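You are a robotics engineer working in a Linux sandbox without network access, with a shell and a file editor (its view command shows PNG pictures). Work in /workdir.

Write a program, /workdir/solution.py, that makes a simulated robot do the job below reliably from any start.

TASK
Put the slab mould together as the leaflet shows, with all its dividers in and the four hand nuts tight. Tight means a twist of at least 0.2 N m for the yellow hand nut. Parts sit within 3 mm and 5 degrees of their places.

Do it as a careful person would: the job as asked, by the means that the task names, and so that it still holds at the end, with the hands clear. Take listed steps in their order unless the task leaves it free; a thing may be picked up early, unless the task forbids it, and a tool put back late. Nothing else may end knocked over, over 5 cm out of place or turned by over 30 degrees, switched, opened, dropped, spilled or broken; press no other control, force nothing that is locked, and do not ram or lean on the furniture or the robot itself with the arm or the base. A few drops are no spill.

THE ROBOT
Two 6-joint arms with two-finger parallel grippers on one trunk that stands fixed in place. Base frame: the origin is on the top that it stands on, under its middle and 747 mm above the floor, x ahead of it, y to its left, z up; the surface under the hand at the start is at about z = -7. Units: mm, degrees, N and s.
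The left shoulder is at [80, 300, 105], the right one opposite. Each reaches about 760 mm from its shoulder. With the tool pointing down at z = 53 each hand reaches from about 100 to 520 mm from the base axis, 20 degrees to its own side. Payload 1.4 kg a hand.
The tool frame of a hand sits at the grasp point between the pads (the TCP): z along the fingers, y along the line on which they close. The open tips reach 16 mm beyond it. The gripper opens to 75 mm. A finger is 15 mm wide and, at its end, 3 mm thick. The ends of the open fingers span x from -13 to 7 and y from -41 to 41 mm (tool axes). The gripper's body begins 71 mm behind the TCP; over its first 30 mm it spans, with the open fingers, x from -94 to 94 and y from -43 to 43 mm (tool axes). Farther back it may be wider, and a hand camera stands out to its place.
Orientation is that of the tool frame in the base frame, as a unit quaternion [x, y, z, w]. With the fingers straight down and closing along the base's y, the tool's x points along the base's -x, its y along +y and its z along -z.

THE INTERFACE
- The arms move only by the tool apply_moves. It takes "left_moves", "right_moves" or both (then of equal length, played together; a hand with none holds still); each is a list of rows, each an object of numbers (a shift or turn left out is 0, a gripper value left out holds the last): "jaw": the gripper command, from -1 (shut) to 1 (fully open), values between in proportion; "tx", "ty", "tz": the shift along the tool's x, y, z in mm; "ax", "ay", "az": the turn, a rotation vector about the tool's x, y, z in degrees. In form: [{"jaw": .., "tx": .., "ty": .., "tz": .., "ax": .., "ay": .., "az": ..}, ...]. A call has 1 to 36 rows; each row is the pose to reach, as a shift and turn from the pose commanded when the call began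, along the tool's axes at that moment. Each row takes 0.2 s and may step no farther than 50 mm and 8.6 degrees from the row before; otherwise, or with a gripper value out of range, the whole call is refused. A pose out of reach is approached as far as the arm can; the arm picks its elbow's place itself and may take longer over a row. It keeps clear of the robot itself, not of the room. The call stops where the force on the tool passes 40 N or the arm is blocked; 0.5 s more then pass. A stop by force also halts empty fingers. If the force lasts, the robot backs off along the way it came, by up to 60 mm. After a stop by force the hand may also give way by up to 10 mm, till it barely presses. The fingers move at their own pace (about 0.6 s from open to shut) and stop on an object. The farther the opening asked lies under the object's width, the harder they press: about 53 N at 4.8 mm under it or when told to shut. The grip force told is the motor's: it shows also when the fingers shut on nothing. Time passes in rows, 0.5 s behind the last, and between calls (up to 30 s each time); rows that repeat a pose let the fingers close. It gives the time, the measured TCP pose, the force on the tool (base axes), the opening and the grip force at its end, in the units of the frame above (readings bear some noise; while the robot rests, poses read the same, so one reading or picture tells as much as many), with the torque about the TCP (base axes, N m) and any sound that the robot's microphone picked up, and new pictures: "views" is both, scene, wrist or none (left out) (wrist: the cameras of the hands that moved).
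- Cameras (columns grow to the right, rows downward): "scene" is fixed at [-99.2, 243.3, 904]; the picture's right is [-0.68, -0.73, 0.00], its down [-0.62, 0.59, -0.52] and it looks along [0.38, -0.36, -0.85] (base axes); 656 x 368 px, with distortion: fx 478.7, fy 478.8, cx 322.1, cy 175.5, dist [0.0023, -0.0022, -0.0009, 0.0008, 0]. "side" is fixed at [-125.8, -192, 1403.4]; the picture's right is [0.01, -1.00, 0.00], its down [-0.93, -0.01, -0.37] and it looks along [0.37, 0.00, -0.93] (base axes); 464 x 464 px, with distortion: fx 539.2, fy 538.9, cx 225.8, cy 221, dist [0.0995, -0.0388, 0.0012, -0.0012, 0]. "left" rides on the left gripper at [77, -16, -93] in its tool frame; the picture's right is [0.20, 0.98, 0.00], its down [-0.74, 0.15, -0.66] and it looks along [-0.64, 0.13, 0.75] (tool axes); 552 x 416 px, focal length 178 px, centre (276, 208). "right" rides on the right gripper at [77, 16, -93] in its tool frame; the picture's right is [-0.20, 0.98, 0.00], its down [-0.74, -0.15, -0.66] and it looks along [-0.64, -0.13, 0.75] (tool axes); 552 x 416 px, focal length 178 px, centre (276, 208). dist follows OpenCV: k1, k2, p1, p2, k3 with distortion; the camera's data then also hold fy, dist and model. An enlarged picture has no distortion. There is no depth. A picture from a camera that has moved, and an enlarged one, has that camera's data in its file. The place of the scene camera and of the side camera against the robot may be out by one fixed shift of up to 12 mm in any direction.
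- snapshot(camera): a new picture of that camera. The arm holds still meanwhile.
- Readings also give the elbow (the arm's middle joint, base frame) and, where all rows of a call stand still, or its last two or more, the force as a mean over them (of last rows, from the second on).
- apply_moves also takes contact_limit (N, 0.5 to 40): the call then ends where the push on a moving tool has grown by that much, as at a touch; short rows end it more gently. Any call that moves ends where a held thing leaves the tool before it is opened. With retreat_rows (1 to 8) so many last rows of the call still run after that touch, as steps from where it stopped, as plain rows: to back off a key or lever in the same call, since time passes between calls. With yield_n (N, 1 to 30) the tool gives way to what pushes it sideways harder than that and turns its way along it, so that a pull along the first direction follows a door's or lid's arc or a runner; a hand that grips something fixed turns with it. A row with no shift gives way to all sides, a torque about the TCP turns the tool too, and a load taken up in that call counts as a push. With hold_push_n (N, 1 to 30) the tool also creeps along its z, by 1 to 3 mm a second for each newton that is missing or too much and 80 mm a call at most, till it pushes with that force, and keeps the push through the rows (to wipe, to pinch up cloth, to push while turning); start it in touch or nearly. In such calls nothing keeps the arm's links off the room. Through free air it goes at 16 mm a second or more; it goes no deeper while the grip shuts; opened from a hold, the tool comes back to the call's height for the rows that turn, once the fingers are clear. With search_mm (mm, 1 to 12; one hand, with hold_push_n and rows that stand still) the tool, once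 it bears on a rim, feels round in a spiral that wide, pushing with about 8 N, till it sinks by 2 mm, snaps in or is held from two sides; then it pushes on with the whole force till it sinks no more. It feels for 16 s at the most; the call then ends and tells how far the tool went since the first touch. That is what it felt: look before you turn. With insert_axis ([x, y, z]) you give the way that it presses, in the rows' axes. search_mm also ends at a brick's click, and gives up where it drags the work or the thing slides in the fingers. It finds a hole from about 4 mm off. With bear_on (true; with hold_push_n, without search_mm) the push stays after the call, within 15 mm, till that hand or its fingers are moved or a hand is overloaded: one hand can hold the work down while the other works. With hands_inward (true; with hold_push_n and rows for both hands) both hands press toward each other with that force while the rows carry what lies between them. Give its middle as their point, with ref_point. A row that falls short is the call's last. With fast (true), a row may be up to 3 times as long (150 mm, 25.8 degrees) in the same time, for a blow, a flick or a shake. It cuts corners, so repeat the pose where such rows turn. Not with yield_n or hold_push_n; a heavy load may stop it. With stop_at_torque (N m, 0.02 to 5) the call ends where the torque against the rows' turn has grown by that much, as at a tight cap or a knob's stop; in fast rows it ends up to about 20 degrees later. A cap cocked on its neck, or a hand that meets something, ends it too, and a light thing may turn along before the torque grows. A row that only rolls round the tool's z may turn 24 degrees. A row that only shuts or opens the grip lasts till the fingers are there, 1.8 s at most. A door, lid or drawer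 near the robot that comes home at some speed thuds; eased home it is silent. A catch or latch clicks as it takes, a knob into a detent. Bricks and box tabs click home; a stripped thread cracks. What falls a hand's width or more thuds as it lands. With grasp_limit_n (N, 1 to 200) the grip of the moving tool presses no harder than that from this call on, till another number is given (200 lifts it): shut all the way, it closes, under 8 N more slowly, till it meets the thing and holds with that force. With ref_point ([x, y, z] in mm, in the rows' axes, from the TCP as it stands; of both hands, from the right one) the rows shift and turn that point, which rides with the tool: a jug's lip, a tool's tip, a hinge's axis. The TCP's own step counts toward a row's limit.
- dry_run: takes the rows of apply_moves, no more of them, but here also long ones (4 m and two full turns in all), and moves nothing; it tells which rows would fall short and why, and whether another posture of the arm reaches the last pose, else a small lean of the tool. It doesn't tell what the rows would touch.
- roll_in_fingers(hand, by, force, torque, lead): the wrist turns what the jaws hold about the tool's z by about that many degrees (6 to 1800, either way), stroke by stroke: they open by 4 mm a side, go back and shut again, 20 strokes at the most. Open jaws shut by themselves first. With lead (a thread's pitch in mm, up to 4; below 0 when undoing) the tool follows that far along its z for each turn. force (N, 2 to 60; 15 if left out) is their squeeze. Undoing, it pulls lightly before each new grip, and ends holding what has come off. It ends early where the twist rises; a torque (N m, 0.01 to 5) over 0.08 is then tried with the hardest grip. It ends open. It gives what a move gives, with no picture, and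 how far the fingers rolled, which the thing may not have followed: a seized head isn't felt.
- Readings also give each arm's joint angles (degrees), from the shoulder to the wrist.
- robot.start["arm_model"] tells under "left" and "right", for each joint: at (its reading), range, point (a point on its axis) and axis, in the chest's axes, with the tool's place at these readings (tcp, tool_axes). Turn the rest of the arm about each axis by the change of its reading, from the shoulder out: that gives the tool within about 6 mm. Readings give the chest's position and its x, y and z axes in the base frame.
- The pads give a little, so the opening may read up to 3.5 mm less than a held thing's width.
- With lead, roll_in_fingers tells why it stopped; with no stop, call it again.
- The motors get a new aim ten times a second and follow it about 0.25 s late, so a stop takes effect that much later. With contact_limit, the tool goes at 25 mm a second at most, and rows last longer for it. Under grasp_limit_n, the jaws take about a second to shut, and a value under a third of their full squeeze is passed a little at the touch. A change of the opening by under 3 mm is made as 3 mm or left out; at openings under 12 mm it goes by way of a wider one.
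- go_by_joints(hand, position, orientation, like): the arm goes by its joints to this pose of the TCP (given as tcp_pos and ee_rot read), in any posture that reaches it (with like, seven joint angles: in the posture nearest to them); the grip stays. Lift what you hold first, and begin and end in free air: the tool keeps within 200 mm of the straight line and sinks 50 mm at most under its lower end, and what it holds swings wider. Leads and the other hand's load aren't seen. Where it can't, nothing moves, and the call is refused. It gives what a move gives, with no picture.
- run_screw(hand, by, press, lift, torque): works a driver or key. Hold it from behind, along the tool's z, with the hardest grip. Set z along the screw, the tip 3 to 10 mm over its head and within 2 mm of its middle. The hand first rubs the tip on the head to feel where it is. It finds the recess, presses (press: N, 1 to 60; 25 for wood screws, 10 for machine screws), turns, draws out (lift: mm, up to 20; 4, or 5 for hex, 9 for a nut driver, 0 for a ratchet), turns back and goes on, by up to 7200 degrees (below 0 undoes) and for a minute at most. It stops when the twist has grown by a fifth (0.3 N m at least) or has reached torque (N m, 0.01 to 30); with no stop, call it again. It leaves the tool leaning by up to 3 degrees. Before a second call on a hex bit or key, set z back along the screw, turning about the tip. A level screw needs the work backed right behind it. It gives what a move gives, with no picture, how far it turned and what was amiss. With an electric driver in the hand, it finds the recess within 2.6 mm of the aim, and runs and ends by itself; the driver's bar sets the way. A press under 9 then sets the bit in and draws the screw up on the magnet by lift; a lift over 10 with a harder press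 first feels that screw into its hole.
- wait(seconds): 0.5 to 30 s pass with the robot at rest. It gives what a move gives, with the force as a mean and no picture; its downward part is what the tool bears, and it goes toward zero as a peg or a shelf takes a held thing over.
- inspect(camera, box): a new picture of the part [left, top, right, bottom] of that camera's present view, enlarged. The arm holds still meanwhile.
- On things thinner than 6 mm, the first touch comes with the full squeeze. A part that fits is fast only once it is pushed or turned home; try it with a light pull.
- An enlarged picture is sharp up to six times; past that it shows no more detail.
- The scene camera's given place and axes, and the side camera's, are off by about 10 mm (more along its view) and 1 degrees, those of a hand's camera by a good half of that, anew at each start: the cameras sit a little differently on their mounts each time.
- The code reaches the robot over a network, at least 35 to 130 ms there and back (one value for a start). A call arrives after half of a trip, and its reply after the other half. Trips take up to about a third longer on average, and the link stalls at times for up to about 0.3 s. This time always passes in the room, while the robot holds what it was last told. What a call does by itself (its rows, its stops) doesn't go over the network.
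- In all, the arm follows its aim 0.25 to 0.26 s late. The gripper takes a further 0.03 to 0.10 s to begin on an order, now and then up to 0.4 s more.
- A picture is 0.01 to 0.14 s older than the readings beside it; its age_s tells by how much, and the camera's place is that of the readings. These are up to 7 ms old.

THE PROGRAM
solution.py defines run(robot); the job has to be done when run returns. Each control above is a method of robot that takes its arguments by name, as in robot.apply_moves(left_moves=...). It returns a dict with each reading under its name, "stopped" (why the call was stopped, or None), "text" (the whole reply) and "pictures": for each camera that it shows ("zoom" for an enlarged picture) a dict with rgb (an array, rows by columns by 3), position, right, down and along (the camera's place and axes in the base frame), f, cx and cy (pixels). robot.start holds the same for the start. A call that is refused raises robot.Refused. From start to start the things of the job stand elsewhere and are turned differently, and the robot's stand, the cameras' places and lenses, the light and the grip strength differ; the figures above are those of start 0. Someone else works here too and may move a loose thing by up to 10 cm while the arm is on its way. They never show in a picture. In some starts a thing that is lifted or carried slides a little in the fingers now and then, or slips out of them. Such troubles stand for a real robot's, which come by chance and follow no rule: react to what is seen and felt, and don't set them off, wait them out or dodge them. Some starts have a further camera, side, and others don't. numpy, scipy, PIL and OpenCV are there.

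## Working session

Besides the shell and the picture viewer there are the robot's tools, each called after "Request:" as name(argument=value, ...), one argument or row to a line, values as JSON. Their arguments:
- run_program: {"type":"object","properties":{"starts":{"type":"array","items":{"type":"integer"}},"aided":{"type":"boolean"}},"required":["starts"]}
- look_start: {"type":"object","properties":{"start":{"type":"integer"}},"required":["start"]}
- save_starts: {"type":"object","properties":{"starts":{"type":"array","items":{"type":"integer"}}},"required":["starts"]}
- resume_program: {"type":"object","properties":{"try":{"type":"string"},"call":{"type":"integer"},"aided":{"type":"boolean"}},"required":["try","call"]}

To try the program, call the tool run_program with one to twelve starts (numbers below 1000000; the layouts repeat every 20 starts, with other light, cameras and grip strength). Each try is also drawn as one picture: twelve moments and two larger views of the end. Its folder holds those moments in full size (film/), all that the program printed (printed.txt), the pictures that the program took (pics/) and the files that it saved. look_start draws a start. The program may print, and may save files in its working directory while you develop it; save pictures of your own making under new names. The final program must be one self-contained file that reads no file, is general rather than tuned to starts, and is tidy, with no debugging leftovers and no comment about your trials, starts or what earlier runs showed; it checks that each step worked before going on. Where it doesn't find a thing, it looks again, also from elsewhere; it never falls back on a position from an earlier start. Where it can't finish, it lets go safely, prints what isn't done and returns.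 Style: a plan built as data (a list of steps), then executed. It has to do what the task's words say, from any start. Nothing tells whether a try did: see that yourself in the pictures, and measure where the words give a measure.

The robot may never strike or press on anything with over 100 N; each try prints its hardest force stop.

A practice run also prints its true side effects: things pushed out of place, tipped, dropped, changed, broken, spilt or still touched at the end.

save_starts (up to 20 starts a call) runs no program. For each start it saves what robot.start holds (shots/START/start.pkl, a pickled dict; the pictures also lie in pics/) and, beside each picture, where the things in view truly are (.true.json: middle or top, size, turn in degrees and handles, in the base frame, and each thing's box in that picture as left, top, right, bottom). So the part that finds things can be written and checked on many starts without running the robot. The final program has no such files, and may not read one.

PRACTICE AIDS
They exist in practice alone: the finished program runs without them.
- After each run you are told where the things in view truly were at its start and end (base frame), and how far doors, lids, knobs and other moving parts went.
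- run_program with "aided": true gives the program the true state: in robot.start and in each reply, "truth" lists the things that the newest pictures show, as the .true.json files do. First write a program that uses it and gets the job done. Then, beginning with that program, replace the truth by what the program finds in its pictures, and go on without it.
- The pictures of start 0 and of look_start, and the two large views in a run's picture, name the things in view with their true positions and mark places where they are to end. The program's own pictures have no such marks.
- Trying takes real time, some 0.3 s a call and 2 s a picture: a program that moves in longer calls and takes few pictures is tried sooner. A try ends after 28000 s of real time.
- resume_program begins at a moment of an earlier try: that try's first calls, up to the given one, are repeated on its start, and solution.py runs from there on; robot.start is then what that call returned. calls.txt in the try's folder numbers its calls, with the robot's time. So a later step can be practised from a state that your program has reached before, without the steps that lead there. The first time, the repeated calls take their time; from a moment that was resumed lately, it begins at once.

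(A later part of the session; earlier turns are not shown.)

```bash
cd /workdir && cat src/d_arm.py src/e_survey.py
```

```text
# ---------------------------------------------------------------- the arms

SIDES = {"left": 1, "right": -1}
UPPER_ARM, FOREARM, WRIST, HAND = 264.0, (-60.0, 0.0, 245.0), 74.0, np.array([44.0, 0.0, 166.2])
LINKS = [Shape(None, [box]) for box in ([(-38, 38), (-45, 45), (-40, 300)], [(-95, 30), (-40, 40), (-35, 280)],
                                        [(-42, 42), (-42, 42), (-35, 115)])]
STRAIGHT_ELBOW = 13.8
# Balls (x, y, z, radius) that stand for the left hand and wrist; rods (end, end, radius) for the feet and the mast.
HAND_BALLS = np.array([(90, -19, -109, 18), (0, 22, 4, 16), (0, -22, 4, 16), (-22, 0, -60, 57), (-54, 0, -77, 60)])
WRIST_BALLS = np.array([(-77, -19, 61, 26), (-27, 3, 11, 52)])
ROBOT_RODS = [*(((60, y, 0), (60, y, 102), 61) for y in (300, -300)),
              *(((60, y - 73, 24), (60, y + 73, 24), 43) for y in (300, -300)),
              ((4, 0, 0), (4, 0, 58), 38), ((6, 0, 58), (-168, 0, 584), 19)]
JOINT_LOW = np.array([-135.0, -45.0, 20.0, -86.0, 8.0, -116.0])
JOINT_HIGH = np.array([135.0, 110.0, 168.0, 86.5, 172.0, 116.0])
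HOME = np.array([0.0, 26, 72, 83, 90, 0])
PARKED = np.array([-60.0, -20, 108, 85, 90, -100])
# Swings of the joints that die away, so that friction leaves the arm close to its aim.
DITHER = np.outer([0.55, -0.47, 0.39, -0.31, 0.23, -0.15, 0.08, 0.0], [1, 1, -1, 1, 1, 1])
BACKLASH = 0.11
ROW_MM, ROW_DEGREES, MOST_ROWS = 35.0, 8.0, 36
AHEAD = (138, 0, 414, 208)
FINGERTIPS = (172, 110, 380, 267)
TIP_CORNER, TIP_OUTSIDE = (5.0, 0.0, 14.0), 1.5


def hinge(axis, angles, offset=(0, 0, 0)):
    angles = np.radians(angles)
    T = np.zeros(np.shape(angles) + (4, 4))
    a, b = (axis + 1) % 3, (axis + 2) % 3
    T[..., axis, axis] = T[..., 3, 3] = 1
    T[..., a, a] = T[..., b, b] = np.cos(angles)
    T[..., b, a], T[..., a, b] = np.sin(angles), -np.sin(angles)
    T[..., :3, 3] = offset
    return T


def arm_root(side):
    return np.array([60.1, 300.0 * side, 105.1])


def link_frames(side, q):
    """The frames of the shoulder, the elbow, the wrist and the tool."""
    q = np.moveaxis(np.asarray(q, float), -1, 0)
    shoulder = hinge(2, -side * q[0], arm_root(side)) @ hinge(1, q[1], (20, 0, 0))
    elbow = shoulder @ hinge(1, q[2], (0, 0, UPPER_ARM))
    wrist = elbow @ hinge(1, q[3], FOREARM)
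    tool = wrist @ hinge(0, -side * (q[4] - 90), (0, 0, WRIST)) @ hinge(2, -side * q[5]) @ shift(*HAND)
    return shoulder, elbow, wrist, tool


def forward(side, q):
    return link_frames(side, q)[-1]


def backward(side, T):
    """Joint angles for tool poses; not a number where the arm is too short."""
    knuckle = T[..., :3, 3] - T[..., :3, :3] @ HAND - arm_root(side)
    heading = np.degrees(np.arctan2(knuckle[..., 1], knuckle[..., 0]))
    M = hinge(1, -180.0) @ hinge(2, -heading) @ T
    pitch = np.pi + np.arctan2(M[..., 0, 2], M[..., 2, 2])
    out = np.hypot(knuckle[..., 0], knuckle[..., 1]) - 20 - WRIST * np.sin(pitch)
    up = knuckle[..., 2] - WRIST * np.cos(pitch)
    length = norm(FOREARM)
    cosine = (out ** 2 + up ** 2 - UPPER_ARM ** 2 - length ** 2) / (2 * UPPER_ARM * length)
    bend = np.arccos(np.where(np.abs(cosine) <= 1, cosine, np.nan))
    shoulder = np.arctan2(out, up) - np.arctan2(length * np.sin(bend), UPPER_ARM + length * np.cos(bend))
    elbow = bend - np.arctan2(FOREARM[0], FOREARM[2])
    return np.degrees(np.stack([
        -side * np.radians(heading), shoulder, elbow, pitch - shoulder - elbow,
        np.pi / 2 + side * np.arcsin(np.clip(M[..., 1, 2], -1, 1)),
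        -side * np.arctan2(M[..., 1, 0], M[..., 1, 1])], -1))


def room_to_robot(q, balls=None):
    """Millimetres that the hand and wrist, or balls in the tool's frame, have to spare toward the rest of the robot.

    It is reckoned for the left arm, of which the right one is a mirror image; the other arm is taken to be parked.
    """
    shoulder, elbow, wrist, tool = link_frames(1, q)
    groups = [(tool, HAND_BALLS), (wrist, WRIST_BALLS)] if balls is None else [(tool, balls)]
    middles = np.concatenate([b[:, :3] @ T[..., :3, :3].swapaxes(-1, -2) + T[..., None, :3, 3] for T, b in groups], -2)
    radii = np.concatenate([b[:, 3] for _, b in groups])
    other = [T[:3, 3] for T in link_frames(-1, PARKED)]
    room = np.inf
    for a, b, radius in (*ROBOT_RODS, (shoulder[..., None, :3, 3], elbow[..., None, :3, 3], 34),
                         (other[0], other[1], 33), (other[1], other[2], 52)):
        rod, off = np.subtract(b, a), middles - a
        share = np.clip((off * rod).sum(-1) / np.square(rod).sum(-1), 0, 1)
        room = np.minimum(room, (norm(off - share[..., None] * rod, axis=-1) - radii).min(-1) - radius)
    return room


def slack(q):
    """Degrees to the nearest end of a joint's range; below zero where there is no such posture."""
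    return np.nan_to_num(np.minimum(q - JOINT_LOW, JOINT_HIGH - q).min(-1), nan=-99.0)


def leeway(q):
    """The joints' slack, or less where the hand comes near the robot itself."""
    least = np.array(slack(q))
    least[least > 0] = np.minimum(least[least > 0], (room_to_robot(q[least > 0]) - 5) / 3)
    return least


def reach_left(q):
    """Millimetres by which the arm can still stretch."""
    return (UPPER_ARM + norm(FOREARM)) * (1 - np.cos(np.radians(q[..., 2] - STRAIGHT_ELBOW) / 2))


def sag(q):
    """What the arm's weight adds to the joint angles, unseen by the motors."""
    upper, fore, hand, aside = np.moveaxis(np.sin(np.radians(np.concatenate(
        [np.cumsum(q[..., 1:4], -1) - (0, STRAIGHT_ELBOW, 0), q[..., 4:5] - 90], -1))), -1, 0)
    return np.stack([0 * hand, 0.32 * upper + 0.19 * fore + 0.05 * hand, 0.14 * fore + 0.04 * hand,
                     0.2 * hand + 0.12 * np.tanh(12 * hand), -0.25 * aside - 0.05 * np.tanh(12 * aside), 0 * hand], -1)


def stray(side, q, offsets):
    """The readings make up for how the joints' offsets shift the tool at home, but less so as the arm stretches."""
    at_home = (forward(side, HOME + offsets) - forward(side, HOME))[:3, 3]
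    heading, half_bend = np.radians(-side * q[..., 0]), np.radians(np.maximum(q[..., 2] - STRAIGHT_ELBOW, 1) / 2)
    slant = np.radians(q[..., 1]) + half_bend
    outward = np.stack([np.sin(slant) * np.cos(heading), np.sin(slant) * np.sin(heading), np.cos(slant)], -1)
    strain = np.hypot(outward @ at_home / (68 * np.sin(half_bend)), norm(at_home) / 120) ** 4
    return at_home * (strain / (1 + strain))[..., None]


def tool_pose(p, yaw=0.0, tilt=0.0, lean=0.0):
    """Fingers down, the camera looking along yaw; tilt swings the tips forward and lean to the left."""
    return hinge(2, yaw, p) @ hinge(0, lean) @ hinge(1, 180.0 - tilt)


def between(A, B, share):
    return pose(A[:3, :3] @ rot(share * rotvec(A[:3, :3].T @ B[:3, :3])), A[:3, 3] + share * (B[:3, 3] - A[:3, 3]))


class Link:
    """The robot, with its newest readings."""

    def __init__(self, robot):
        self.robot = robot
        self.readings = dict(robot.start)
        self.fixed_cameras = [c for c in ("scene", "side") if c in robot.start["pictures"]]

    def act(self, control, **arguments):
        try:
            reply = getattr(self.robot, control)(**arguments)
        except self.robot.Refused as refusal:
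            raise Trouble(f"the robot refused a move: {refusal}") from None
        self.readings.update(reply)
        return reply

    def view(self, camera, box=None):
        if box is None:
            return View(self.robot.snapshot(camera=camera)["pictures"][camera])
        return View(self.robot.inspect(camera=camera, box=[int(b) for b in box])["pictures"]["zoom"])


class Arm:
    """One arm, with a model of how its readings err that is learnt from what its camera sees.

    The errors are a twist of the arm's root, an offset for each joint and a twist of the camera's mount.
    """

    PRIOR = np.array([30, 30, 15, 1.2, 1.2, 2, 2, 2, 2, 5, 5, 5, 8, 8, 10, 0.6, 0.6, 0.6])

    def __init__(self, link, name):
        self.link, self.name, self.side = link, name, SIDES[name]
        self.aim = self.read_pose()
        self.jaw = 75.0
        self.trim = np.zeros(6)
        self.given_mount = inv(self.aim) @ link.view(name).pose
        self.forget()

    def forget(self):
        self.errors = np.zeros(18)
        self.errors_cov = spread(*self.PRIOR)
        self.sightings = []
        self.tips = []
        self.cast = np.ones(3)
        self.calibrate()

    def read(self, what):
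        return np.array(self.link.readings[f"{self.name}_{what}"], float)

    def read_pose(self):
        return pose(Rotation.from_quat(self.read("ee_rot")).as_matrix(), self.read("tcp_pos"))

    def state(self):
        """The joint readings less the first joint's backlash, and what the tool's finer reading adds to them."""
        q = np.delete(self.read("joint angles"), 2)
        finer = self.read("tcp_pos") - forward(self.side, q)[:3, 3]
        q[0] -= np.clip(0.7 * (backward(self.side, self.aim)[0] - q[0]), -BACKLASH, BACKLASH)
        return np.r_[q, finer]

    def opening(self):
        return float(self.read("grip_width"))

    def model(self, state, errors):
        q = state[..., :6] + errors[6:12]
        T = forward(self.side, q + sag(q))
        T[..., :3, 3] += stray(self.side, q, errors[6:12])
        if state.shape[-1] > 6:
            T[..., :3, 3] += state[..., 6:]
        return self.root(errors) @ T

    def root(self, errors):
        at = shift(*arm_root(self.side))
        return at @ twist(errors[:6]) @ inv(at)

    def mount(self, errors=None):
        return self.given_mount @ twist((self.errors if errors is None else errors)[12:])

    def tool(self, q=None):
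        """Where the tool truly is, now or at these joint readings."""
        return self.model(self.state() if q is None else np.asarray(q, float), self.errors)

    def bodies(self):
        """Blocks that stand for the arm where it is now."""
        frames = link_frames(self.side, self.state()[:6] + self.errors[6:12])
        return [*(Body(shape, self.root(self.errors) @ frame) for shape, frame in zip(LINKS, frames)),
                Body(Shape(None, hand_boxes(self.opening(), self.side) + (-1, 1)), self.tool())]

    def joints_for(self, T):
        goal = inv(self.root(self.errors)) @ T
        aim = goal.copy()
        for _ in range(5):
            q = backward(self.side, aim)
            q -= sag(q)
            aim[..., :3, 3] = goal[..., :3, 3] - stray(self.side, q, self.errors[6:12])
        return q - self.errors[6:12]

    def aimed_joints(self):
        q = backward(self.side, self.aim)
        return self.state()[:6] if np.isnan(q).any() else q

    # ---- learning the errors

    def misfit(self, errors):
        usual = backward(self.side, tool_pose((380, 220 * self.side, 90)))
        parts = [errors / self.PRIOR, (self.model(usual, errors) - forward(self.side, usual))[:3, 3] / 20]
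        to_camera = inv(self.mount(errors))
        for point, seen in self.tips:
            local = apply(to_camera, point)
            parts.append((local[:2] / local[2] - seen) / 0.0015)
        if self.sightings:
            states, cameras, whiteners = map(np.array, zip(*self.sightings))
            D = inv(cameras) @ self.model(states, errors) @ self.mount(errors)
            gaps = np.c_[D[:, :3, 3], Rotation.from_matrix(D[:, :3, :3]).as_rotvec(degrees=True)]
            parts.append(np.einsum("nij,nj->ni", whiteners, gaps).ravel())
        return np.concatenate(parts)

    def calibrate(self):
        for _ in range(5):
            r = self.misfit(self.errors)
            J = np.array([self.misfit(self.errors + 0.01 * e) - r for e in np.eye(18)]).T / 0.01
            weight = np.ones(len(r))
            if len(self.sightings) > 3:
                sizes = np.square(r[-6 * len(self.sightings):].reshape(-1, 6)).sum(1)
                weight[-6 * len(self.sightings):] = np.repeat(1 / (1 + sizes / 25), 6)
            self.errors_cov = inv(J.T @ (J * weight[:, None]))
            self.errors = self.errors - self.errors_cov @ J.T @ (weight * r)

    def play(self):
        """How far backlash leaves the camera from where the model puts it, in the camera's frame."""
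        return carried(inv(self.mount()), spread(0.45, 0.45, 0.45, 0.15, 0.15, 0.15))

    def camera_slopes(self, state):
        def camera(errors):
            return self.model(state, errors) @ self.mount(errors)

        back = inv(camera(self.errors))
        return np.array([untwist(back @ camera(self.errors + 0.01 * e)) for e in np.eye(18)]).T / 0.01

    def camera_cov(self, state):
        J = self.camera_slopes(state)
        return J @ self.errors_cov @ J.T + self.play()

    def add_sighting(self, state, camera, cov):
        self.sightings.append((state, camera, np.linalg.cholesky(inv(cov + self.play())).T))
        self.calibrate()

    def sight_fingertips(self):
        """Learns the camera's place on the hand from the dark fingertips, seen against wood."""
        view = self.view(FINGERTIPS)
        view.pose = self.mount()
        opening = self.opening()
        points = [np.add(TIP_CORNER, (0, s * (opening / 2 + TIP_OUTSIDE), 0)) for s in (-1, 1)]
        red = cv2.GaussianBlur(view.rgb[..., 0], (0, 0), 1.0)
        warm = red - cv2.GaussianBlur(view.rgb[..., 2], (0, 0), 1.0)
        dark = (red < 0.62 * np.percentile(red, 80)) & (warm < 0.45 * np.percentile(warm, 80))
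        labels, _ = ndimage.label(ndimage.binary_opening(dark, iterations=2))
        found = []
        for point in points:
            expected = view.project(point)
            onward = view.project(point + (0, 0, 1)) - expected
            near = np.argwhere(labels > 0)[:, ::-1]
            near = near[norm(near - expected, axis=1) < 85]
            if len(near) < 300:
                return False
            names = labels[near[:, 1], near[:, 0]]
            finger = near[names == np.bincount(names).argmax()]
            reach = finger @ onward / norm(onward)
            found.append(finger[reach > reach.max() - 3].mean(0))
        span, expected = found[1] - found[0], view.project(points[1]) - view.project(points[0])
        if abs(norm(span) / norm(expected) - 1) > 0.15 or span @ expected < 0.999 * norm(span) * norm(expected):
            return False
        self.tips += [(point, (pixel - view.centre) / view.f) for point, pixel in zip(points, found)]
        self.calibrate()
        return True

    # ---- looking

    def view(self, box=None):
        """A picture of the hand's camera, placed in the room."""
        view = self.link.view(self.name, box)
        view.state, view.opening = self.state(), self.opening()
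        view.rgb /= self.cast
        self.place_view(view)
        return view

    def come_to_rest(self):
        for _ in range(4):
            before = self.read("tcp_pos")
            self.link.act("wait", seconds=0.5)
            if norm(self.read("tcp_pos") - before) < 0.25:
                break

    def look(self, *boxes):
        self.come_to_rest()
        return [self.view(box) for box in (None, *boxes)]

    def place_view(self, view, camera=None):
        view.pose = self.tool(view.state) @ self.mount() if camera is None else camera
        view.cov = self.camera_cov(view.state)
        margin = 1.0 if self.tips else 9.0
        fingers = Shape(None, hand_boxes(view.opening, self.side)[:-1] + (-margin, margin))
        view.screens = [Body(fingers, view.pose @ inv(self.mount()))]

    # ---- moving

    def send(self, aims, **options):
        """Plays poses, given as the robot reads them, one to a row. Tells why it stopped early, if it did."""
        for first in range(0, len(aims), MOST_ROWS):
            batch = aims[first:first + MOST_ROWS]
            rows = [dict(zip(("tx", "ty", "tz", "ax", "ay", "az"), untwist(inv(self.aim) @ T).tolist()),
                         jaw=self.jaw / 37.5 - 1) for T in batch]
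            reply = self.link.act("apply_moves", **{f"{self.name}_moves": rows}, **options)
            self.aim = batch[-1]
            if reply["stopped"] or "out of reach" in reply["text"]:
                self.aim = self.read_pose()
                if "left the tool" in (reply["stopped"] or ""):
                    raise Slipped(f"the {self.name} hand lost what it held")
                return reply["stopped"] or f"the {self.name} arm fell short"
        return None

    def steps(self, postures, mm=ROW_MM, degrees=ROW_DEGREES):
        """Postures, a row apart, along straight lines in joint space through the given ones."""
        way = []
        for a, b in zip(postures, postures[1:]):
            fine = forward(self.side, np.linspace(a, b, 21))
            moves = inv(fine[:-1]) @ fine[1:]
            angles = np.degrees(Rotation.from_matrix(moves[:, :3, :3]).magnitude())
            count = int(20 * max(norm(moves[:, :3, 3], axis=1).max() / mm, angles.max() / degrees)) + 1
            way += list(np.linspace(a, b, count + 1)[1:])
        return np.array(way)

    def follow(self, postures, **options):
        postures = np.array(postures)
        if (slack(postures) < -3).any():
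            raise Trouble(f"the {self.name} arm can't reach there")
        stop = self.send(forward(self.side, np.clip(postures, JOINT_LOW - 1, JOINT_HIGH + 1)), **options)
        if stop:
            raise Trouble(stop)

    def swing(self, *postures):
        self.trim = np.zeros(6)
        way = self.steps([self.aimed_joints(), *postures])
        self.follow([*np.clip(way, JOINT_LOW, JOINT_HIGH), way[-1]])

    def line(self, *goals, mm=12.0):
        """Postures that take the aim along straight lines through true tool poses."""
        way, start = [], self.tool(self.aimed_joints() - self.trim)
        for goal in goals:
            step = untwist(inv(start) @ goal)
            count = int(max(norm(step[:3]) / mm, norm(step[3:]) / 6.0)) + 1
            way += [between(start, goal, (i + 1) / count) for i in range(count)]
            start = goal
        return self.joints_for(np.array(way)) + self.trim

    def slide(self, *goals, mm=12.0):
        self.follow(self.line(*goals, mm=mm))

    def settle(self, goal, within=0.6, tries=3):
        """Brings the tool itself to a pose, trimming the aim against its load. Gives the distance left."""
        for attempt in range(tries):
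            way = self.line(goal, mm=8)
            self.follow([*way, *(way[-1] + DITHER)])
            self.trim += (self.joints_for(goal) - self.joints_for(self.tool())) * (0.8 if attempt == 0 else 0.5)
            self.trim = np.clip(self.trim, -2, 2)
            off = untwist(inv(goal) @ self.tool())
            if norm(off) < within:
                break
        return norm(off)

    def relax(self):
        """Takes the aim back to where the tool is, so that it presses on nothing."""
        here = self.tool()
        self.trim = np.zeros(6)
        self.slide(here)
        return here

    def back_off(self, height):
        """Frees the fingers and raises the hand, drawing it in or tilting it where the arm can't go straight up."""
        here = self.relax()
        if self.jaw < self.opening() - 2:
            self.grip(min(self.opening() + 10, 75))
        q = np.clip(self.aimed_joints(), JOINT_LOW, JOINT_HIGH)
        way = []
        for rise in np.arange(8, height - here[2, 3] + 8, 8):
            higher = self.joints_for(shift(z=rise) @ here)
            q = np.clip(q - (0, 1, 0, 0, 0, 0) if np.isnan(higher).any() else higher, JOINT_LOW, JOINT_HIGH)
            way.append(q)
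        if way:
            self.swing(*way)

    def grip(self, opening, force=200):
        self.jaw = float(opening)
        self.send([self.aim] * 2, grasp_limit_n=force)
        return self.opening()

    def twist_on(self, place):
        """The torque, in N m, with which a thing resists being turned clockwise about its z axis."""
        axis = self.read_pose() @ inv(self.tool()) @ place
        lever = (self.read("tcp_pos") - axis[:3, 3]) / 1000
        return float((self.read("moment") + np.cross(lever, self.read("wrist_force"))) @ axis[:3, 2])


# ---------------------------------------------------------------- finding the plate and learning the arms

TABLE_TINT = np.array([0.97, 1.0, 1.03])


class Grid:
    """Square cells over the table; the first index runs along x."""

    def __init__(self, cell, low=(-40, -920), high=(780, 920)):
        self.cell, self.low = cell, np.array(low, float)
        self.xy = np.stack(np.meshgrid(*[np.arange(a, b, cell) for a, b in zip(low, high)], indexing="ij"), -1)
        self.shape = self.xy.shape[:2]

    def points(self, z):
        return np.dstack([self.xy, np.full(self.shape, z)])

    def place(self, index):
        return self.low + self.cell * np.asarray(index, float)

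    def window(self, xy, radius):
        return tuple(slice(*np.maximum((c + np.array([-radius, radius])) / self.cell, 0).astype(int))
                     for c in xy[:2] - self.low)

    def paint(self, image, points, value):
        """Fills the outline of the points."""
        outline = np.round((points[:, 1::-1] - self.low[::-1]) / self.cell * 16).astype(np.int32)
        return cv2.fillConvexPoly(image, cv2.convexHull(outline), float(value), shift=4)

    def at(self, values, xy):
        index = np.clip(np.round((xy[..., :2] - self.low) / self.cell).astype(int), 0, np.subtract(self.shape, 1))
        return values[index[..., 0], index[..., 1]]


def hue_sat_value(rgb):
    return np.moveaxis(cv2.cvtColor(np.asarray(rgb, np.float32), cv2.COLOR_RGB2HSV), -1, 0)


def plate_in(view):
    """The plate's rough pose in a fixed camera's picture: the largest patch of bright wood of its size."""
    grid = Grid(4.0, (0, -650), (700, 650))
    pixels = view.project(grid.points(PLATE_TOP))
    hue, sat, value = hue_sat_value(view.colours(pixels))
    wood = (np.abs(hue - 38) < 11) & (sat > 0.28) & view.shows(pixels)
    if wood.sum() < 500:
        return []
    wood = (wood * np.minimum(value / np.percentile(value[wood], 70), 1) ** 2).astype(np.float32)
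    span = np.arange(-55, 56) * grid.cell
    patch = np.stack(np.meshgrid(span, span, [0], indexing="ij"), -1)[:, :, 0]
    found = []
    for yaw in range(0, 180, 2):
        x, y, _ = np.abs(np.moveaxis(apply(turn(z=-yaw), patch), -1, 0))
        groove = ((np.abs(y - 86.5) < 8) & (x < 151)) | ((np.abs(x - 115.5) < 8) & (y < 80))
        pattern = np.where((x < 162) & (y < 106), 1.0 - 2.5 * groove, -1.0 * ((x < 178) & (y < 122)))
        match = cv2.filter2D(wood, -1, pattern.astype(np.float32), borderType=cv2.BORDER_CONSTANT)
        found.append((match.max(), yaw, np.unravel_index(match.argmax(), grid.shape)))
    return [shift(*grid.place(index)) @ turn(z=yaw) for _, yaw, index in sorted(found, reverse=True)[:3]]


def box_round(view, points, margin):
    pixels = view.project(points)
    return np.r_[np.maximum(pixels.min(0) - margin, 0), np.minimum(pixels.max(0) + margin, view.size)]


def corners(shape, margin=0.0):
    return np.array(list(itertools.product(*zip(shape.low - margin, shape.high + margin))))


def find_plate(link, least_support):
    fits = []
    for camera in link.fixed_cameras:
        view = link.view(camera)
        guesses = plate_in(view)
        if guesses:
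            close = link.view(camera, box_round(view, apply(guesses[0], corners(PLATE)), 12))
            fits += [fit_pose([close], [Body(PLATE, HERE)], guess, spread(8, 8, 0.1, 0.6, 0.6, 2)) for guess in guesses]
    fits = [fit for fit in fits if fit.support > least_support and fit.count > 150]
    if not fits:
        return None
    best = max(fits, key=lambda fit: fit.support).pose
    return shift(*best[:2, 3]) @ turn(z=yaw_of(best))


def locate_camera(arm, views, bodies, frame, doubt=2.0):
    """Fits bodies of known pose to the hand's views. Gives the fit, and the camera's pose that follows from it."""
    to_frame = inv(frame) @ views[0].pose
    fit = fit_pose(views, bodies, frame, carried(to_frame, doubt * arm.camera_cov(views[0].state)))
    return fit, frame @ inv(fit.pose) @ views[0].pose


def learn_from_plate(arm, views, plate):
    bodies = [Body(PLATE, HERE)]
    for view in views:
        arm.place_view(view)
    fit, camera = locate_camera(arm, views, bodies, plate, 1.0 if len(arm.sightings) < 1 else 3.0)
    for view in views:
        arm.place_view(view, camera)
        view.screens.append(Body(STUD_SET, plate))
    fit = fit_pose(views, bodies, plate, spread(20, 20, 20, 8, 8, 8), search=0)
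    if fit.support < 0.72 or fit.count < (350 if len(arm.sightings) < 2 else 200):
        return False
    to_camera = inv(camera) @ fit.pose
    arm.add_sighting(views[0].state, plate @ inv(to_camera), carried(to_camera, fit.cov))
    return True


def colour_cast(views, plate):
    """A camera's tint, taking the table round the plate for grey."""
    ring = np.array([(x, y, 0) for x in range(-300, 301, 10) for y in range(-250, 251, 10)])
    ring = apply(plate, ring[(np.abs(ring[:, :2]) > PLATE.high[:2] + 15).any(1)])
    tints = [np.zeros((1, 3))]
    for view in views:
        pixels = view.project(ring)
        seen = view.shows(pixels) & unhidden(view.pose[:3, 3], ring, view.screens + [Body(PLATE, plate)])
        colours = view.colours(pixels)[seen]
        tints.append(np.log((colours[colours.max(1) < 150] + 1) / TABLE_TINT))
    tints = np.concatenate(tints)
    tints -= tints.mean(1, keepdims=True)
    usual = np.zeros(3)
    for width in (0.3, 0.15, 0.08, 0.05, 0.05):
        usual = np.average(tints, 0, np.exp(-np.square((tints - usual) / width).sum(1)) + 1e-12)
    return np.exp(usual)


def high_postures(arm, plate):
    """Many postures with the hand well above everything on the table, on the plate's side of the arm."""
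    rng = np.random.default_rng(0)
    count = 6000
    places = rng.uniform((170, -220, 135), (390, 220, 200), (count, 3))
    places[:, 1] += np.clip(plate[1, 3] + 60 * arm.side, 300 * arm.side - 300, 300 * arm.side + 300)
    T = tool_pose(places, rng.uniform(-150, 150, count), rng.uniform(-8, 28, count), rng.uniform(-15, 15, count))
    q = arm.joints_for(T)
    return q[(leeway(q) > 3) & (q[:, 1] > -25)]


def plate_viewpoints(arm, plate):
    """The high postures from which the hand's camera sees most of the plate."""
    q = high_postures(arm, plate)
    marks = np.c_[apply(plate, PLATE.samples[::12, 0]), np.ones(len(PLATE.samples[::12]))]
    x, y, z, _ = np.moveaxis(inv(arm.tool(q) @ arm.mount()) @ marks.T, 1, 0)
    seen = ((np.abs(x) < 1.2 * z) & (y > -1.1 * z) & (y < -0.2 * z)).mean(1)
    best = np.argsort(-seen)[:150]
    return list(q[best[seen[best] > 0.6 * seen.max()]])


def fingertip_viewpoints(arm, plate):
    """The high postures in which the hand's camera sees the fingertips against the plate."""
    q = high_postures(arm, plate)
    T = inv(plate) @ arm.tool(q)
    eye = (T @ arm.mount())[:, :3, 3:]
    rays = (T @ np.array([(5, s * 30, z, 1) for s in (1, -1) for z in (22, -5)]).T)[:, :3] - eye
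    spots = eye + rays * (PLATE_TOP - eye[:, 2:]) / np.minimum(rays[:, 2:], -1e-3)
    return q[np.argsort((np.abs(spots[:, :2]) - [[107], [78]]).max((1, 2)))[:6]]


def learn_arm(arm, plate):
    """Looks at the plate from the postures that tell most, till the arm's errors are known."""
    def sight_from(posture):
        arm.swing((arm.aimed_joints() + posture) / 2 - (0, 8, 0, 0, 0, 0), posture)
        views = arm.look(AHEAD)
        if learn_from_plate(arm, views, plate):
            taken.append(views[0])

    taken = []
    postures = plate_viewpoints(arm, plate)
    slopes = [arm.camera_slopes(q) for q in postures]
    arm.jaw = 50.0
    for _ in range(min(24, len(postures))):
        gain = [np.linalg.slogdet(J @ arm.errors_cov @ J.T + arm.play())[1] for J in slopes]
        choice = int(np.argmax(gain)) if arm.sightings else 0
        slopes.pop(choice)
        sight_from(postures.pop(choice))
        if len(arm.sightings) >= 10:
            break
    if len(arm.sightings) < 6:
        raise Trouble(f"the {arm.name} hand's camera did not make out the plate")
    arm.cast = colour_cast(taken, plate)
    for posture in fingertip_viewpoints(arm, plate):
        sight_from(posture)
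        if arm.sight_fingertips():
            break
```

```bash
cd /workdir && cat src/g_plan.py src/h_bench.py
```

```text
# ---------------------------------------------------------------- choosing grasps and ways

CRUISE = STUD_TOP + 16
# Ways from place to place: their height, how far they bulge outward, and the shares of the way at their corners.
EVEN, SQUARE = np.linspace(0, 1, 7), (0, 0, 0.25, 0.5, 0.75, 1, 1)
DETOURS = [(CRUISE, 0, EVEN), (CRUISE + 20, -50, EVEN), (CRUISE + 10, 60, EVEN), (CRUISE + 30, -110, EVEN),
           (CRUISE, 110, EVEN), (CRUISE + 10, -120, SQUARE)]
PAD_END = np.array([-1.2, 0.0, 7.0])
Hop = namedtuple("Hop", "arm grasp start goal seat")


def box_points(boxes, spacing):
    """Points all over the faces of boxes."""
    points = []
    for box in boxes:
        lines = [np.linspace(a, b, int((b - a) / spacing) + 2) for a, b in box]
        grid = np.stack(np.meshgrid(*lines, indexing="ij"), -1).reshape(-1, 3)
        points.append(grid[((grid == box[:, 0]) | (grid == box[:, 1])).any(1)])
    return np.concatenate(points)


def hull_points(shape, spacing=7.0):
    return box_points([np.c_[shape.low, shape.high]], spacing)


@functools.lru_cache(maxsize=None)
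def hand_points(opening, side):
    return box_points(hand_boxes(opening, side), 9.0)


def open_for(kind):
    return 2 * kind.shape.high[1] + 16


def hover_rise(kind):
    """From a grasp up to where the fingertips are well above the part."""
    return shift(z=kind.shape.high[2] - kind.tips + 14)


class Relief:
    """How high things stand on the table, widened by a small, a middling and a large margin."""

    def __init__(self, ground, bodies):
        tops = np.zeros_like(ground)
        blocks = [apply(b.pose, list(itertools.product(*box))) for b in bodies for box in b.shape.boxes]
        for block in sorted(blocks, key=lambda points: points[:, 2].max()):
            TABLE.paint(tops, block, block[:, 2].max())
        self.close, self.near, self.wide = [cv2.dilate(np.maximum(ground, tops), disc(d)) for d in (4, 12, 20)]

    def admits(self, arm, tool, opening):
        """Whether the hand fits in at this pose."""
        local = hand_points(round(opening), arm.side)
        points = apply(tool, local)
        fingers = local[:, 2] > -48
        floor = np.where(fingers, TABLE.at(self.close, points) + 0.8, TABLE.at(self.near, points) + 5)
        return (points[:, 2] > floor).all()

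    def clearing(self, shape, T):
        """The rise that takes a part from T to where it is clear of what stands round it."""
        points = apply(T, hull_points(shape))
        return shift(z=max((TABLE.at(self.wide, points) - points[:, 2]).max() + 12, 0))


def keeps_clear(gaps, allowance, near_ends=True):
    """Whether the gaps along a way stay above zero or else, near its ends, hardly smaller than they are there."""
    return (gaps >= np.where(near_ends, np.minimum(gaps[[0, -1]] - allowance, 0), 0).min(-1)).all()


def route(arm, start, goal, relief, opening, load=None):
    """Postures that lead over everything from one posture to another, or None. The load is in the tool's frame."""
    points = hand_points(round(opening), arm.side)
    points = points if load is None else np.r_[points, load]
    axis = apply(arm.root(arm.errors), arm_root(arm.side))
    ends = []
    for T in arm.tool(np.array([start, goal])):
        x, y, z = apply(T, -HAND) - axis
        heading = np.degrees(np.arctan2(y, x))
        yaw, lean, pitch = Rotation.from_matrix(T[:3, :3]).as_euler("ZXY", degrees=True)
        ends.append([heading, np.hypot(x, y), z, wrap(yaw - heading), wrap(180 - pitch), lean])
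    out, up = np.array(list(itertools.product(range(-250, 130, 10), range(-90, 1, 6)))).T
    for height, bulge, shares in DETOURS:
        vias = []
        for share, aside in zip(shares, bulge * np.array([0, 0.8, 1, 1, 1, 0.8, 0])):
            heading, radius, z, yaw, tilt, lean = np.array(ends).T @ (1 - share, share)
            outward = rot((0, 0, heading))[:, 0]
            T = tool_pose(axis + radius * outward + (0, 0, z), heading + yaw, tilt, lean) @ shift(*HAND)
            rise = max(height - apply(T, points)[:, 2].min(), 0)
            near = np.repeat(T[None], len(out), 0)
            near[:, :3, 3] += (out + aside)[:, None] * outward
            near[:, 2, 3] += rise + up
            q = arm.joints_for(near)
            free = leeway(q)
            vias.append(q[np.argmin(np.abs(out) + 3 * np.abs(up) + 1e4 * (free < 0.5) + 30 * (free < 3))])
        if (leeway(np.array(vias)) < 0.5).any():
            continue
        way = np.array([start, *arm.steps([start, *vias, goal], 12, 4)])
        tools = arm.tool(way)
        moved = np.array([apply(T, points) for T in tools])
        near_ends = norm(tools[:, None, :2, 3] - tools[[0, -1], :2, 3], axis=2) < 40
        over = [(moved[..., 2] - TABLE.at(heights, moved)).min(1) - 8 for heights in (relief.wide, relief.close)]
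        gaps = [room_to_robot(way) - 10]
        if load is not None:
            gaps.append(room_to_robot(way, np.c_[load * (1, arm.side, 1), np.zeros(len(load))]))
        if all(keeps_clear(gap, 1, near_ends) for gap in over) and all(keeps_clear(gap, 3) for gap in gaps):
            return [*vias, goal]
    return None


def grasps_of(kind):
    """The tool's poses in the part's frame, each with a cost that prefers upright grasps near the middle."""
    tip = np.array(list(itertools.product((-8, 8), [0], [16])))
    round_part = kind.shape.is_nut
    for along, yaw, tilt in itertools.product(kind.holds, range(0, 360, min(kind.period, 180)),
                                              (0, 7, -10, 15, 22, 30, -20, 37) + (43,) * round_part):
        T = tool_pose((-along, 0, 0), 0, tilt) @ shift(*-PAD_END * round_part)
        lowest = min(apply(T, tip)[:, 2].min(), apply(T, hand_points(0, 1))[:, 2].min())
        cost = (abs(tilt - 4) / 14) ** 2 + abs(along - kind.holds[0]) / 40
        yield turn(z=yaw) @ shift(z=kind.tips - lowest) @ T, cost


def skews_of(kind):
    """Leans and turns, in the part's frame, with which a part that is hard to get at may be taken all the same."""
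    for lean in (0, 6, 12):
        rise = (open_for(kind) / 2 + 3) * np.sin(np.radians(lean))
        for toward in range(0, 360, min(kind.period, 180) if lean else 360):
            for yaw in (0, 20, -20) if kind.shape.is_nut else (0, 8, -8):
                yield (shift(z=kind.tips + rise) @ turn(z=yaw + toward) @ turn(x=lean) @ turn(z=-toward)
                       @ shift(z=-kind.tips))


def dislike_of(tools, tried):
    """A cost for tool poses that are like those that have been tried in vain."""
    return sum(5 * np.exp(-np.square((tools - tool) * (2.5, 2.5, 2.5, 0.008)).sum((-2, -1))) for tool in tried)


class Mover:
    """Plans how parts of one kind get into their seats: by which arm and grasp, and where they are regrasped."""

    REGRASP = 8.0

    def __init__(self, arms, kind, relief, tried):
        self.kind, self.relief, self.tried = kind, relief, tried
        grasps, costs = map(np.array, zip(*grasps_of(kind)))
        self.arms, self.grasps, self.grasp_costs = arms, grasps, costs

    def lifted(self, T):
        return self.relief.clearing(self.kind.shape, T) @ T

    def choice(self, index):
        return self.arms[index // len(self.grasps)], self.grasps[index % len(self.grasps)]

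    def postures(self, places):
        """The joint angles for each row of places, each place in it, and each arm and grasp."""
        tools = np.array(places)[:, :, None] @ self.grasps
        return np.concatenate([arm.joints_for(tools) for arm in self.arms], 2)

    def costs(self, places):
        """For each place and each arm and grasp, the cost of handling the part there; infinite if out of reach."""
        q = self.postures([[T @ shift(z=-4), T @ hover_rise(self.kind), self.lifted(T)] for T in places])
        free = leeway(q).min(1)
        costs = np.tile(self.grasp_costs + dislike_of(np.array(places)[:, None] @ self.grasps, self.tried), 2)
        return np.where(free > 0.5, costs + 6 / np.maximum(free, 0.5) + 25 / reach_left(q).min(1), np.inf)

    def first_turn_costs(self, places):
        """A nut has to be given its first turn with the grasp that brings it."""
        q = self.postures([T @ hinge(2, np.arange(0, -201, -20), (0, 0, z)) for T in places for z in (3, 26)])
        free = (leeway(q) > 1.5).reshape(len(places), 2, *q.shape[1:3]).all(1)
        return np.select([free[:, :count].all(1) for count in (11, 7, 4)], (0, 3, 7), np.inf)

    def plan(self, starts, goals, stops=(), first_choice=None):
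        """The cheapest chain of hops to one of the (pose, seat) goals, with its cost.

        It begins at the first of the starts that allows one. From any but the very first, the part is regrasped.
        """
        places = [starts[0], *(T for T, _ in goals), *stops]
        costs = np.concatenate([self.costs(places[i:i + 100]) for i in range(0, len(places), 100)])
        seats = [None, *(seat for _, seat in goals), *[None] * len(stops)]
        is_goal = np.array([seat is not None for seat in seats])
        if self.kind.shape.is_nut:
            costs[is_goal] += self.first_turn_costs(np.array(places)[is_goal])
        for start in starts:
            places[0], costs[0] = start, self.costs([start])
            if first_choice is not None:
                costs[0, np.arange(costs.shape[1]) != first_choice] = np.inf
            failures = Counter()
            for _ in range(400):
                total, chain = self.cheapest(costs, is_goal, start is starts[0])
                if not chain:
                    break
                blocked = self.first_block(places, chain, failures)
                if blocked is None:
                    return total, [Hop(*self.choice(grasp), places[a], places[b], seats[b]) for a, grasp, b in chain]
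                costs[blocked] = np.inf
        return np.inf, None

    def cheapest(self, costs, is_goal, may_go_straight):
        """The cheapest chain of (place, grasp, next place) from place 0, with up to three regrasps."""
        # to_go[n][place, grasp]: what is left to pay on putting the part there, with n regrasps allowed.
        to_go = [np.where(is_goal[:, None], costs, np.inf)]
        for _ in range(3):
            onward = (costs + to_go[-1].min(0)).min(1, keepdims=True)
            onward[0] = np.inf
            to_go.append(np.where(is_goal[:, None], costs, costs + self.REGRASP + onward))
        if not may_go_straight:
            to_go[-1][is_goal] = np.inf
        total, chain, here = (costs[0] + to_go[-1].min(0)).min(), [], 0
        while total < np.inf and not is_goal[here]:
            table = to_go.pop()
            grasp = int((costs[here] + table.min(0)).argmin())
            chain.append((here, grasp, int(table[:, grasp].argmin())))
            here = chain[-1][2]
        return total, chain

    def first_block(self, places, chain, failures):
        """A place and grasp in the chain for which there is no room, or from which no way leads on."""
        opening = open_for(self.kind)
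        for begin, index, end in chain:
            arm, grasp = self.choice(index)
            for place in (begin, end):
                if not self.relief.admits(arm, places[place] @ grasp, opening):
                    return place, index
        for begin, index, end in chain:
            arm, grasp = self.choice(index)
            a, b = [arm.joints_for(self.lifted(places[place]) @ grasp) for place in (begin, end)]
            if not route(arm, a, b, self.relief, opening - 16, apply(inv(grasp), hull_points(self.kind.shape))):
                failures[begin, index] += 1
                return end if failures[begin, index] < 8 else begin, index
        return None


# ---------------------------------------------------------------- what is known of the bench

# Postures that hide different parts of the table from the fixed cameras, and how well the plate has to show.
PLATE_SEARCH = [([-75, 36, 52, 85, 90, 0], 0.55), (PARKED, 0.5), ([40, -30, 115, 85, 90, 0], 0.45),
                ([0, 20, 70, 85, 90, 0], 0.4), ([-95, 36, 52, 85, 90, 0], 0.3)]
SURVEY = [*([heading, -22, 112, 85, 90, 0] for heading in (-75, -25, 25, 75)),
          *([heading, 22, 68, 85, 90, 0] for heading in (70, 42, 14, -14, -42, -70))]
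MAST_FOOT = 56.0
SEATED_WITHIN = 2.8


def drawn_in(q):
    """A posture of the same heading and roll, with the hand high and near the shoulder."""
    return np.r_[q[0], -10, 100, 85, 90, q[5]]


def end_offsets(shape, T):
    """Where a part's two lower ends are, counted from where they belong; T is its pose against its seat."""
    ends = np.outer((1, -1), (0 if shape.is_nut else shape.high[0], 0, 0))
    return apply(T, ends) - ends


def is_seated(shape, T):
    return np.abs(end_offsets(shape, T)).max() < SEATED_WITHIN and T[2, 2] > 0.99


class Bench:
    def __init__(self, robot):
        self.link = Link(robot)
        self.arms = [Arm(self.link, name) for name in SIDES]
        self.plate = None
        self.seated = {}
        self.loose = []
        self.rack_slots = []
        self.ground = self.bare = None
        self.camera_shifts = {}
        self.tried = []
        self.hold = None
        self.last_gripped = None

    def mould(self):
        """The plate and what has been seated on it, in the mould's frame."""
        return [Body(PLATE, HERE), *self.seated.values()]

    def bodies(self, without=None):
        return [*(Body(b.shape, self.plate @ b.pose) for b in self.mould()), Body(STUD_SET, self.plate),
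                *(part for part in self.loose if part is not without)]

    def relief(self, without=None):
        return Relief(self.ground, self.bodies(without))

    def free_seats(self, kind):
        return [i for i in range(len(kind.seats)) if (kind.name, i) not in self.seated]

    def missing(self, kind):
        return len(self.free_seats(kind)) - sum(part.kind is kind for part in self.loose)

    def goals(self, kind, seats):
        """The poses in which a part fits these seats, each with its seat."""
        yaws = range(0, 360, 15 if kind.shape.is_nut else kind.period)
        return [(self.plate @ kind.seats[seat] @ turn(z=yaw), seat) for seat in seats for yaw in yaws]

    def travel(self, arm, goal, load=None, carried_part=None):
        """Takes an arm to a posture, with the other arm out of its way."""
        for other in self.arms:
            if other is not arm and goal is not PARKED:
                self.park(other)
        relief, opening = self.relief(carried_part), max(arm.jaw, arm.opening())
        ends = np.array([arm.aimed_joints(), goal])
        for rise in (0, 30, 60):
            raised = arm.joints_for(shift(z=rise) @ arm.tool(ends))
            first, last = np.where(leeway(raised)[:, None] * rise > 0, raised, ends)
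            for stops in ([], [drawn_in(last)], [drawn_in(first)], [drawn_in(first), drawn_in(last)]):
                legs = [route(arm, a, b, relief, opening, load) for a, b in zip([first, *stops], [*stops, last])]
                if all(legs):
                    way = sum(legs, [])
                    return arm.swing(*([first, *way, goal] if rise else way))
        raise Trouble(f"no clear way for the {arm.name} arm")

    def park(self, arm):
        q = arm.aimed_joints()
        if np.abs(q - PARKED).max() < 2:
            return
        if self.ground is None or arm.tool()[2, 3] > CRUISE + 25:
            arm.swing(drawn_in(q), PARKED)
        else:
            self.travel(arm, PARKED)

    def learn(self):
        """Finds the plate and learns from it how each arm's readings err."""
        for posture, least_support in PLATE_SEARCH:
            for arm in self.arms:
                arm.swing(posture)
            self.plate = find_plate(self.link, least_support)
            if self.plate is not None:
                break
        else:
            raise Trouble("the base plate is not to be seen")
        for arm in self.arms:
            self.park(arm)
        for arm in self.arms:
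            arm.forget()
            learn_arm(arm, self.plate)
            self.park(arm)

    def survey(self, aside=0.0):
        """Looks the whole table over with both hands' cameras."""
        views = []
        for arm in self.arms:
            self.park(arm)
        for arm in self.arms:
            arm.jaw = 14.0
            for posture in SURVEY:
                arm.swing(np.add(posture, (aside, 0, 0, 0, 0, 0)))
                views += arm.look(AHEAD)
            self.park(arm)
        self.locate_mould(views)
        self.loose = []
        if self.last_gripped:
            self.look_in_seats(views, KINDS[self.last_gripped])
        self.read_survey(views)

    def locate_mould(self, views):
        for guess in mould_guesses(views, self.mould(), self.plate):
            near = best_views(views, Body(PLATE, guess), 4)
            fits = [fit_pose([view], self.mould(), guess, resting_cov(view, guess, 4, 1.5)) for view in near]
            best = max(fits, key=lambda fit: fit.count)
            if best.support > 0.6:
                fit = fit_pose(near, self.mould(), standing(best.pose, 0), spread(2, 2, 1, 0.3, 0.3, 1), search=0)
                note("! mould at", best.support, fit.support, untwist(inv(self.plate) @ fit.pose))
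                self.plate = standing(fit.pose, 0)
                return
        raise Trouble("the mould is not to be seen")

    def look_in_seats(self, views, kind):
        """Finds parts that were let go in their seats; one that is not home counts as loose."""
        views = screened(best_views(views, Body(PLATE, self.plate), 8), [])
        for view in views:
            fit = fit_pose([view], self.mould(), self.plate, resting_cov(view, self.plate, 1, 0.3))
            view.pose = self.plate @ inv(fit.pose) @ view.pose
        views = screened(views, self.bodies())
        doubt = spread(1, 1, 3, 3, 3, 15) if kind.shape.is_nut else spread(1, 1, 4, 1, 3, 0.5)
        for index in self.free_seats(kind):
            seat = kind.seats[index] @ shift(z=THREAD_START * (kind.shape.is_nut))
            fit = max((fit_pose(views, [Body(kind.shape, HERE)], self.plate @ seat @ shift(z=z), doubt, len(views))
                       for z in np.arange(0, kind.entry - seat[2, 3], 8)), key=lambda fit: fit.support)
            note("! in seat", kind.name, index, fit.support, fit.count, untwist(inv(self.plate @ seat) @ fit.pose))
            if fit.support > 0.6 and fit.count > 60:
                off = inv(self.plate @ seat) @ fit.pose
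                if is_seated(kind.shape, off):
                    self.seated[kind.name, index] = Body(kind.shape, seat @ turn(z=yaw_of(off) * (kind.shape.is_nut)))
                else:
                    self.loose.append(Part(kind, fit.pose))

    def look_for_fallen(self, views, kind, allowed):
        self.loose = [look_twice(screened(views, self.bodies(part)), part)
                      if part.kind is kind and not part.is_astray() else part for part in self.loose]
        for _ in range(self.missing(kind)):
            self.loose += find_fallen(views, kind, allowed, self.bodies())

    def read_survey(self, views):
        top = top_view(views, 4.0)
        foot_line = find_leaflet(screened(views, self.bodies()), top, self.plate)
        x, y, _ = np.moveaxis(apply(inv(foot_line), TABLE.points(0)), -1, 0)
        leaflet = (x > -2) & (np.abs(y) < LEAFLET_HALF + 2)
        for kind in KINDS.values():
            if self.missing(kind):
                self.loose += find_parts(views, kind, ~leaflet, self.bodies())[:self.missing(kind)]
        beside = beyond_sides(top, self.plate)
        if self.last_gripped:
            self.look_for_fallen(views, KINDS[self.last_gripped], ~leaflet & ~beside & (self.ground <= RACK_TOP))
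        self.rack_slots = self.rack_slots or [part.pose for part in self.loose if part.shape.high[1] < 3]
        mould = Body(Shape(None, [[(-158, 158), (-104, 104), (0, STUD_TOP + 14 if self.seated else 0)]]), self.plate)
        racks = find_racks(top_view(views, 4.0, [mould]) * ~leaflet[..., None], self.plate, self.loose)
        racks = RACK_TOP * racks - (RACK_TOP - RACK_FLOOR) * cv2.erode(racks, disc(50))
        self.ground = np.maximum(racks, leaflet * np.minimum(LEAFLET_SLOPE * (x + 4), LEAFLET_TOP))
        self.ground = self.ground.astype(np.float32)
        feet = [apply(arm.root(arm.errors), arm_root(arm.side))[:2] for arm in self.arms]
        self.ground[norm(TABLE.xy - np.mean(feet, 0) + (60, 0), axis=2) < MAST_FOOT] = MAST_FOOT
        grey = coloured(top, "white") & (np.abs(top.max(2) - 1) < 0.45)
        self.bare = (grey & ~beside).astype(np.uint8)
        self.ground[beyond_far_edge(self.bare * ~leaflet.any(0))] = LEAFLET_TOP
        for foot in feet:
            self.bare[(np.abs(TABLE.xy - foot) < (55, 125)).all(2)] = 0
        for part in self.loose:
            if part.pose[2, 3] == 0:
                TABLE.paint(self.bare, apply(part.pose, corners(part.shape, 12)), 1)

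    def onlookers(self, arm, plate, screens):
        """Close views from the fixed cameras and the other hand, placed so that the mould shows at this pose."""
        other, = (a for a in self.arms if a is not arm)
        scope = apply(self.plate, np.r_[corners(PLATE), corners(STUD_SET) + (0, 0, 50)])
        views = []
        for camera in (*self.link.fixed_cameras, other.name):
            wide = other.view() if camera == other.name else self.link.view(camera)
            box = box_round(wide, scope, 6)
            if (box[2:] - box[:2]).min() < 20:
                continue
            if camera == other.name:
                view, = screened([other.view(box)], other.bodies()[:2])
                cov = resting_cov(view, self.plate, 2, 0.5)
            else:
                view = self.link.view(camera, box)
                view.screens = other.bodies()
                view.pose = self.camera_shifts.get(camera, HERE) @ view.pose
                doubt = 0.3 if camera in self.camera_shifts else 1.0
                cov = carried(inv(self.plate) @ view.pose, spread(12, 12, 18, 1, 1, 1) * doubt ** 2)
            hidden, = screened([view], [*arm.bodies(), *screens, Body(STUD_SET, self.plate)])
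            fit = fit_pose([hidden], self.mould(), self.plate, cov)
            note("mould:" + camera, [hidden], self.mould(), fit, untwist(inv(self.plate) @ fit.pose))
            if fit.support > 0.5 and fit.count > 200:
                self.camera_shifts[camera] = self.plate @ inv(fit.pose) @ self.camera_shifts.get(camera, HERE)
                view.pose = plate @ inv(fit.pose) @ view.pose
                views += screened([view], arm.bodies())
        return views

    def stops(self, part, relief):
        """Places where a part may be put down to be grasped anew."""
        shape = part.shape
        if shape.high[1] < 3:
            return [T @ turn(z=yaw) for T in self.rack_slots for yaw in (0, 180)
                    if not any(norm(p.pose[:2, 3] - T[:2, 3]) < 20 for p in self.loose if p is not part)]
        turns = range(0, 360, 60 if shape.is_nut else 15)
        rim = box_points([[*np.c_[shape.low - 12, shape.high + 12][:2], (0, 0)]] * np.ones(1), 9)
        free = (relief.wide == 0) & (cv2.morphologyEx(self.bare, cv2.MORPH_CLOSE, disc(16)) > 0)
        cells = TABLE.xy[::15, ::15][free[::15, ::15] & (np.abs(TABLE.xy[::15, ::15, 0] - 330) < 220)]
        places = [shift(*xy) @ turn(z=yaw_of(self.plate) + yaw) for xy in cells for yaw in turns]
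        places = [T for T in places if TABLE.at(free, apply(T, rim)).all()]
        for x, y, yaw in itertools.product((-40, 0, 40), (-30, 0, 30), turns):
            T = self.plate @ shift(x, y, PLATE_TOP) @ turn(z=yaw)
            if TABLE.at(relief.wide, apply(T, rim)).max() < PLATE_TOP + 1:
                places.append(T)
        return places

    def choose(self, kind):
        """The part to fetch next and its hops, if any; chosen so that the parts left over still reach their seats."""
        parts, seats = [p for p in self.loose if p.kind is kind], self.free_seats(kind)
        if not parts:
            raise Trouble(f"no loose {kind.name} is to be seen")
        parts = [part for part in parts if part.is_astray()][:1] or parts
        if parts[0].pose[2, 2] < 0.75:
            return parts[0], None
        movers = {part: Mover(self.arms, kind, self.relief(part), self.tried) for part in parts}
        direct = {(part, seat): movers[part].plan([part.pose], self.goals(kind, [seat]))
                  for part in parts for seat in seats}
        pairs = min((list(zip(parts, order)) for order in itertools.permutations(seats, len(parts))),
                    key=lambda pairs: sum(min(direct[pair][0], 3 * Mover.REGRASP) for pair in pairs))
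        plans = [(*direct[pair], pair[0]) for pair in pairs]
        if min(cost for cost, *_ in plans) > 2 * Mover.REGRASP:
            for part, mover in movers.items():
                starts = [part.pose @ skew for skew in skews_of(kind)] if part.pose[2, 3] == 0 else [part.pose]
                plans.append((*mover.plan(starts, self.goals(kind, seats), self.stops(part, mover.relief)), part))
        _, hops, part = min(plans, key=lambda plan: plan[0])
        return part, hops
```

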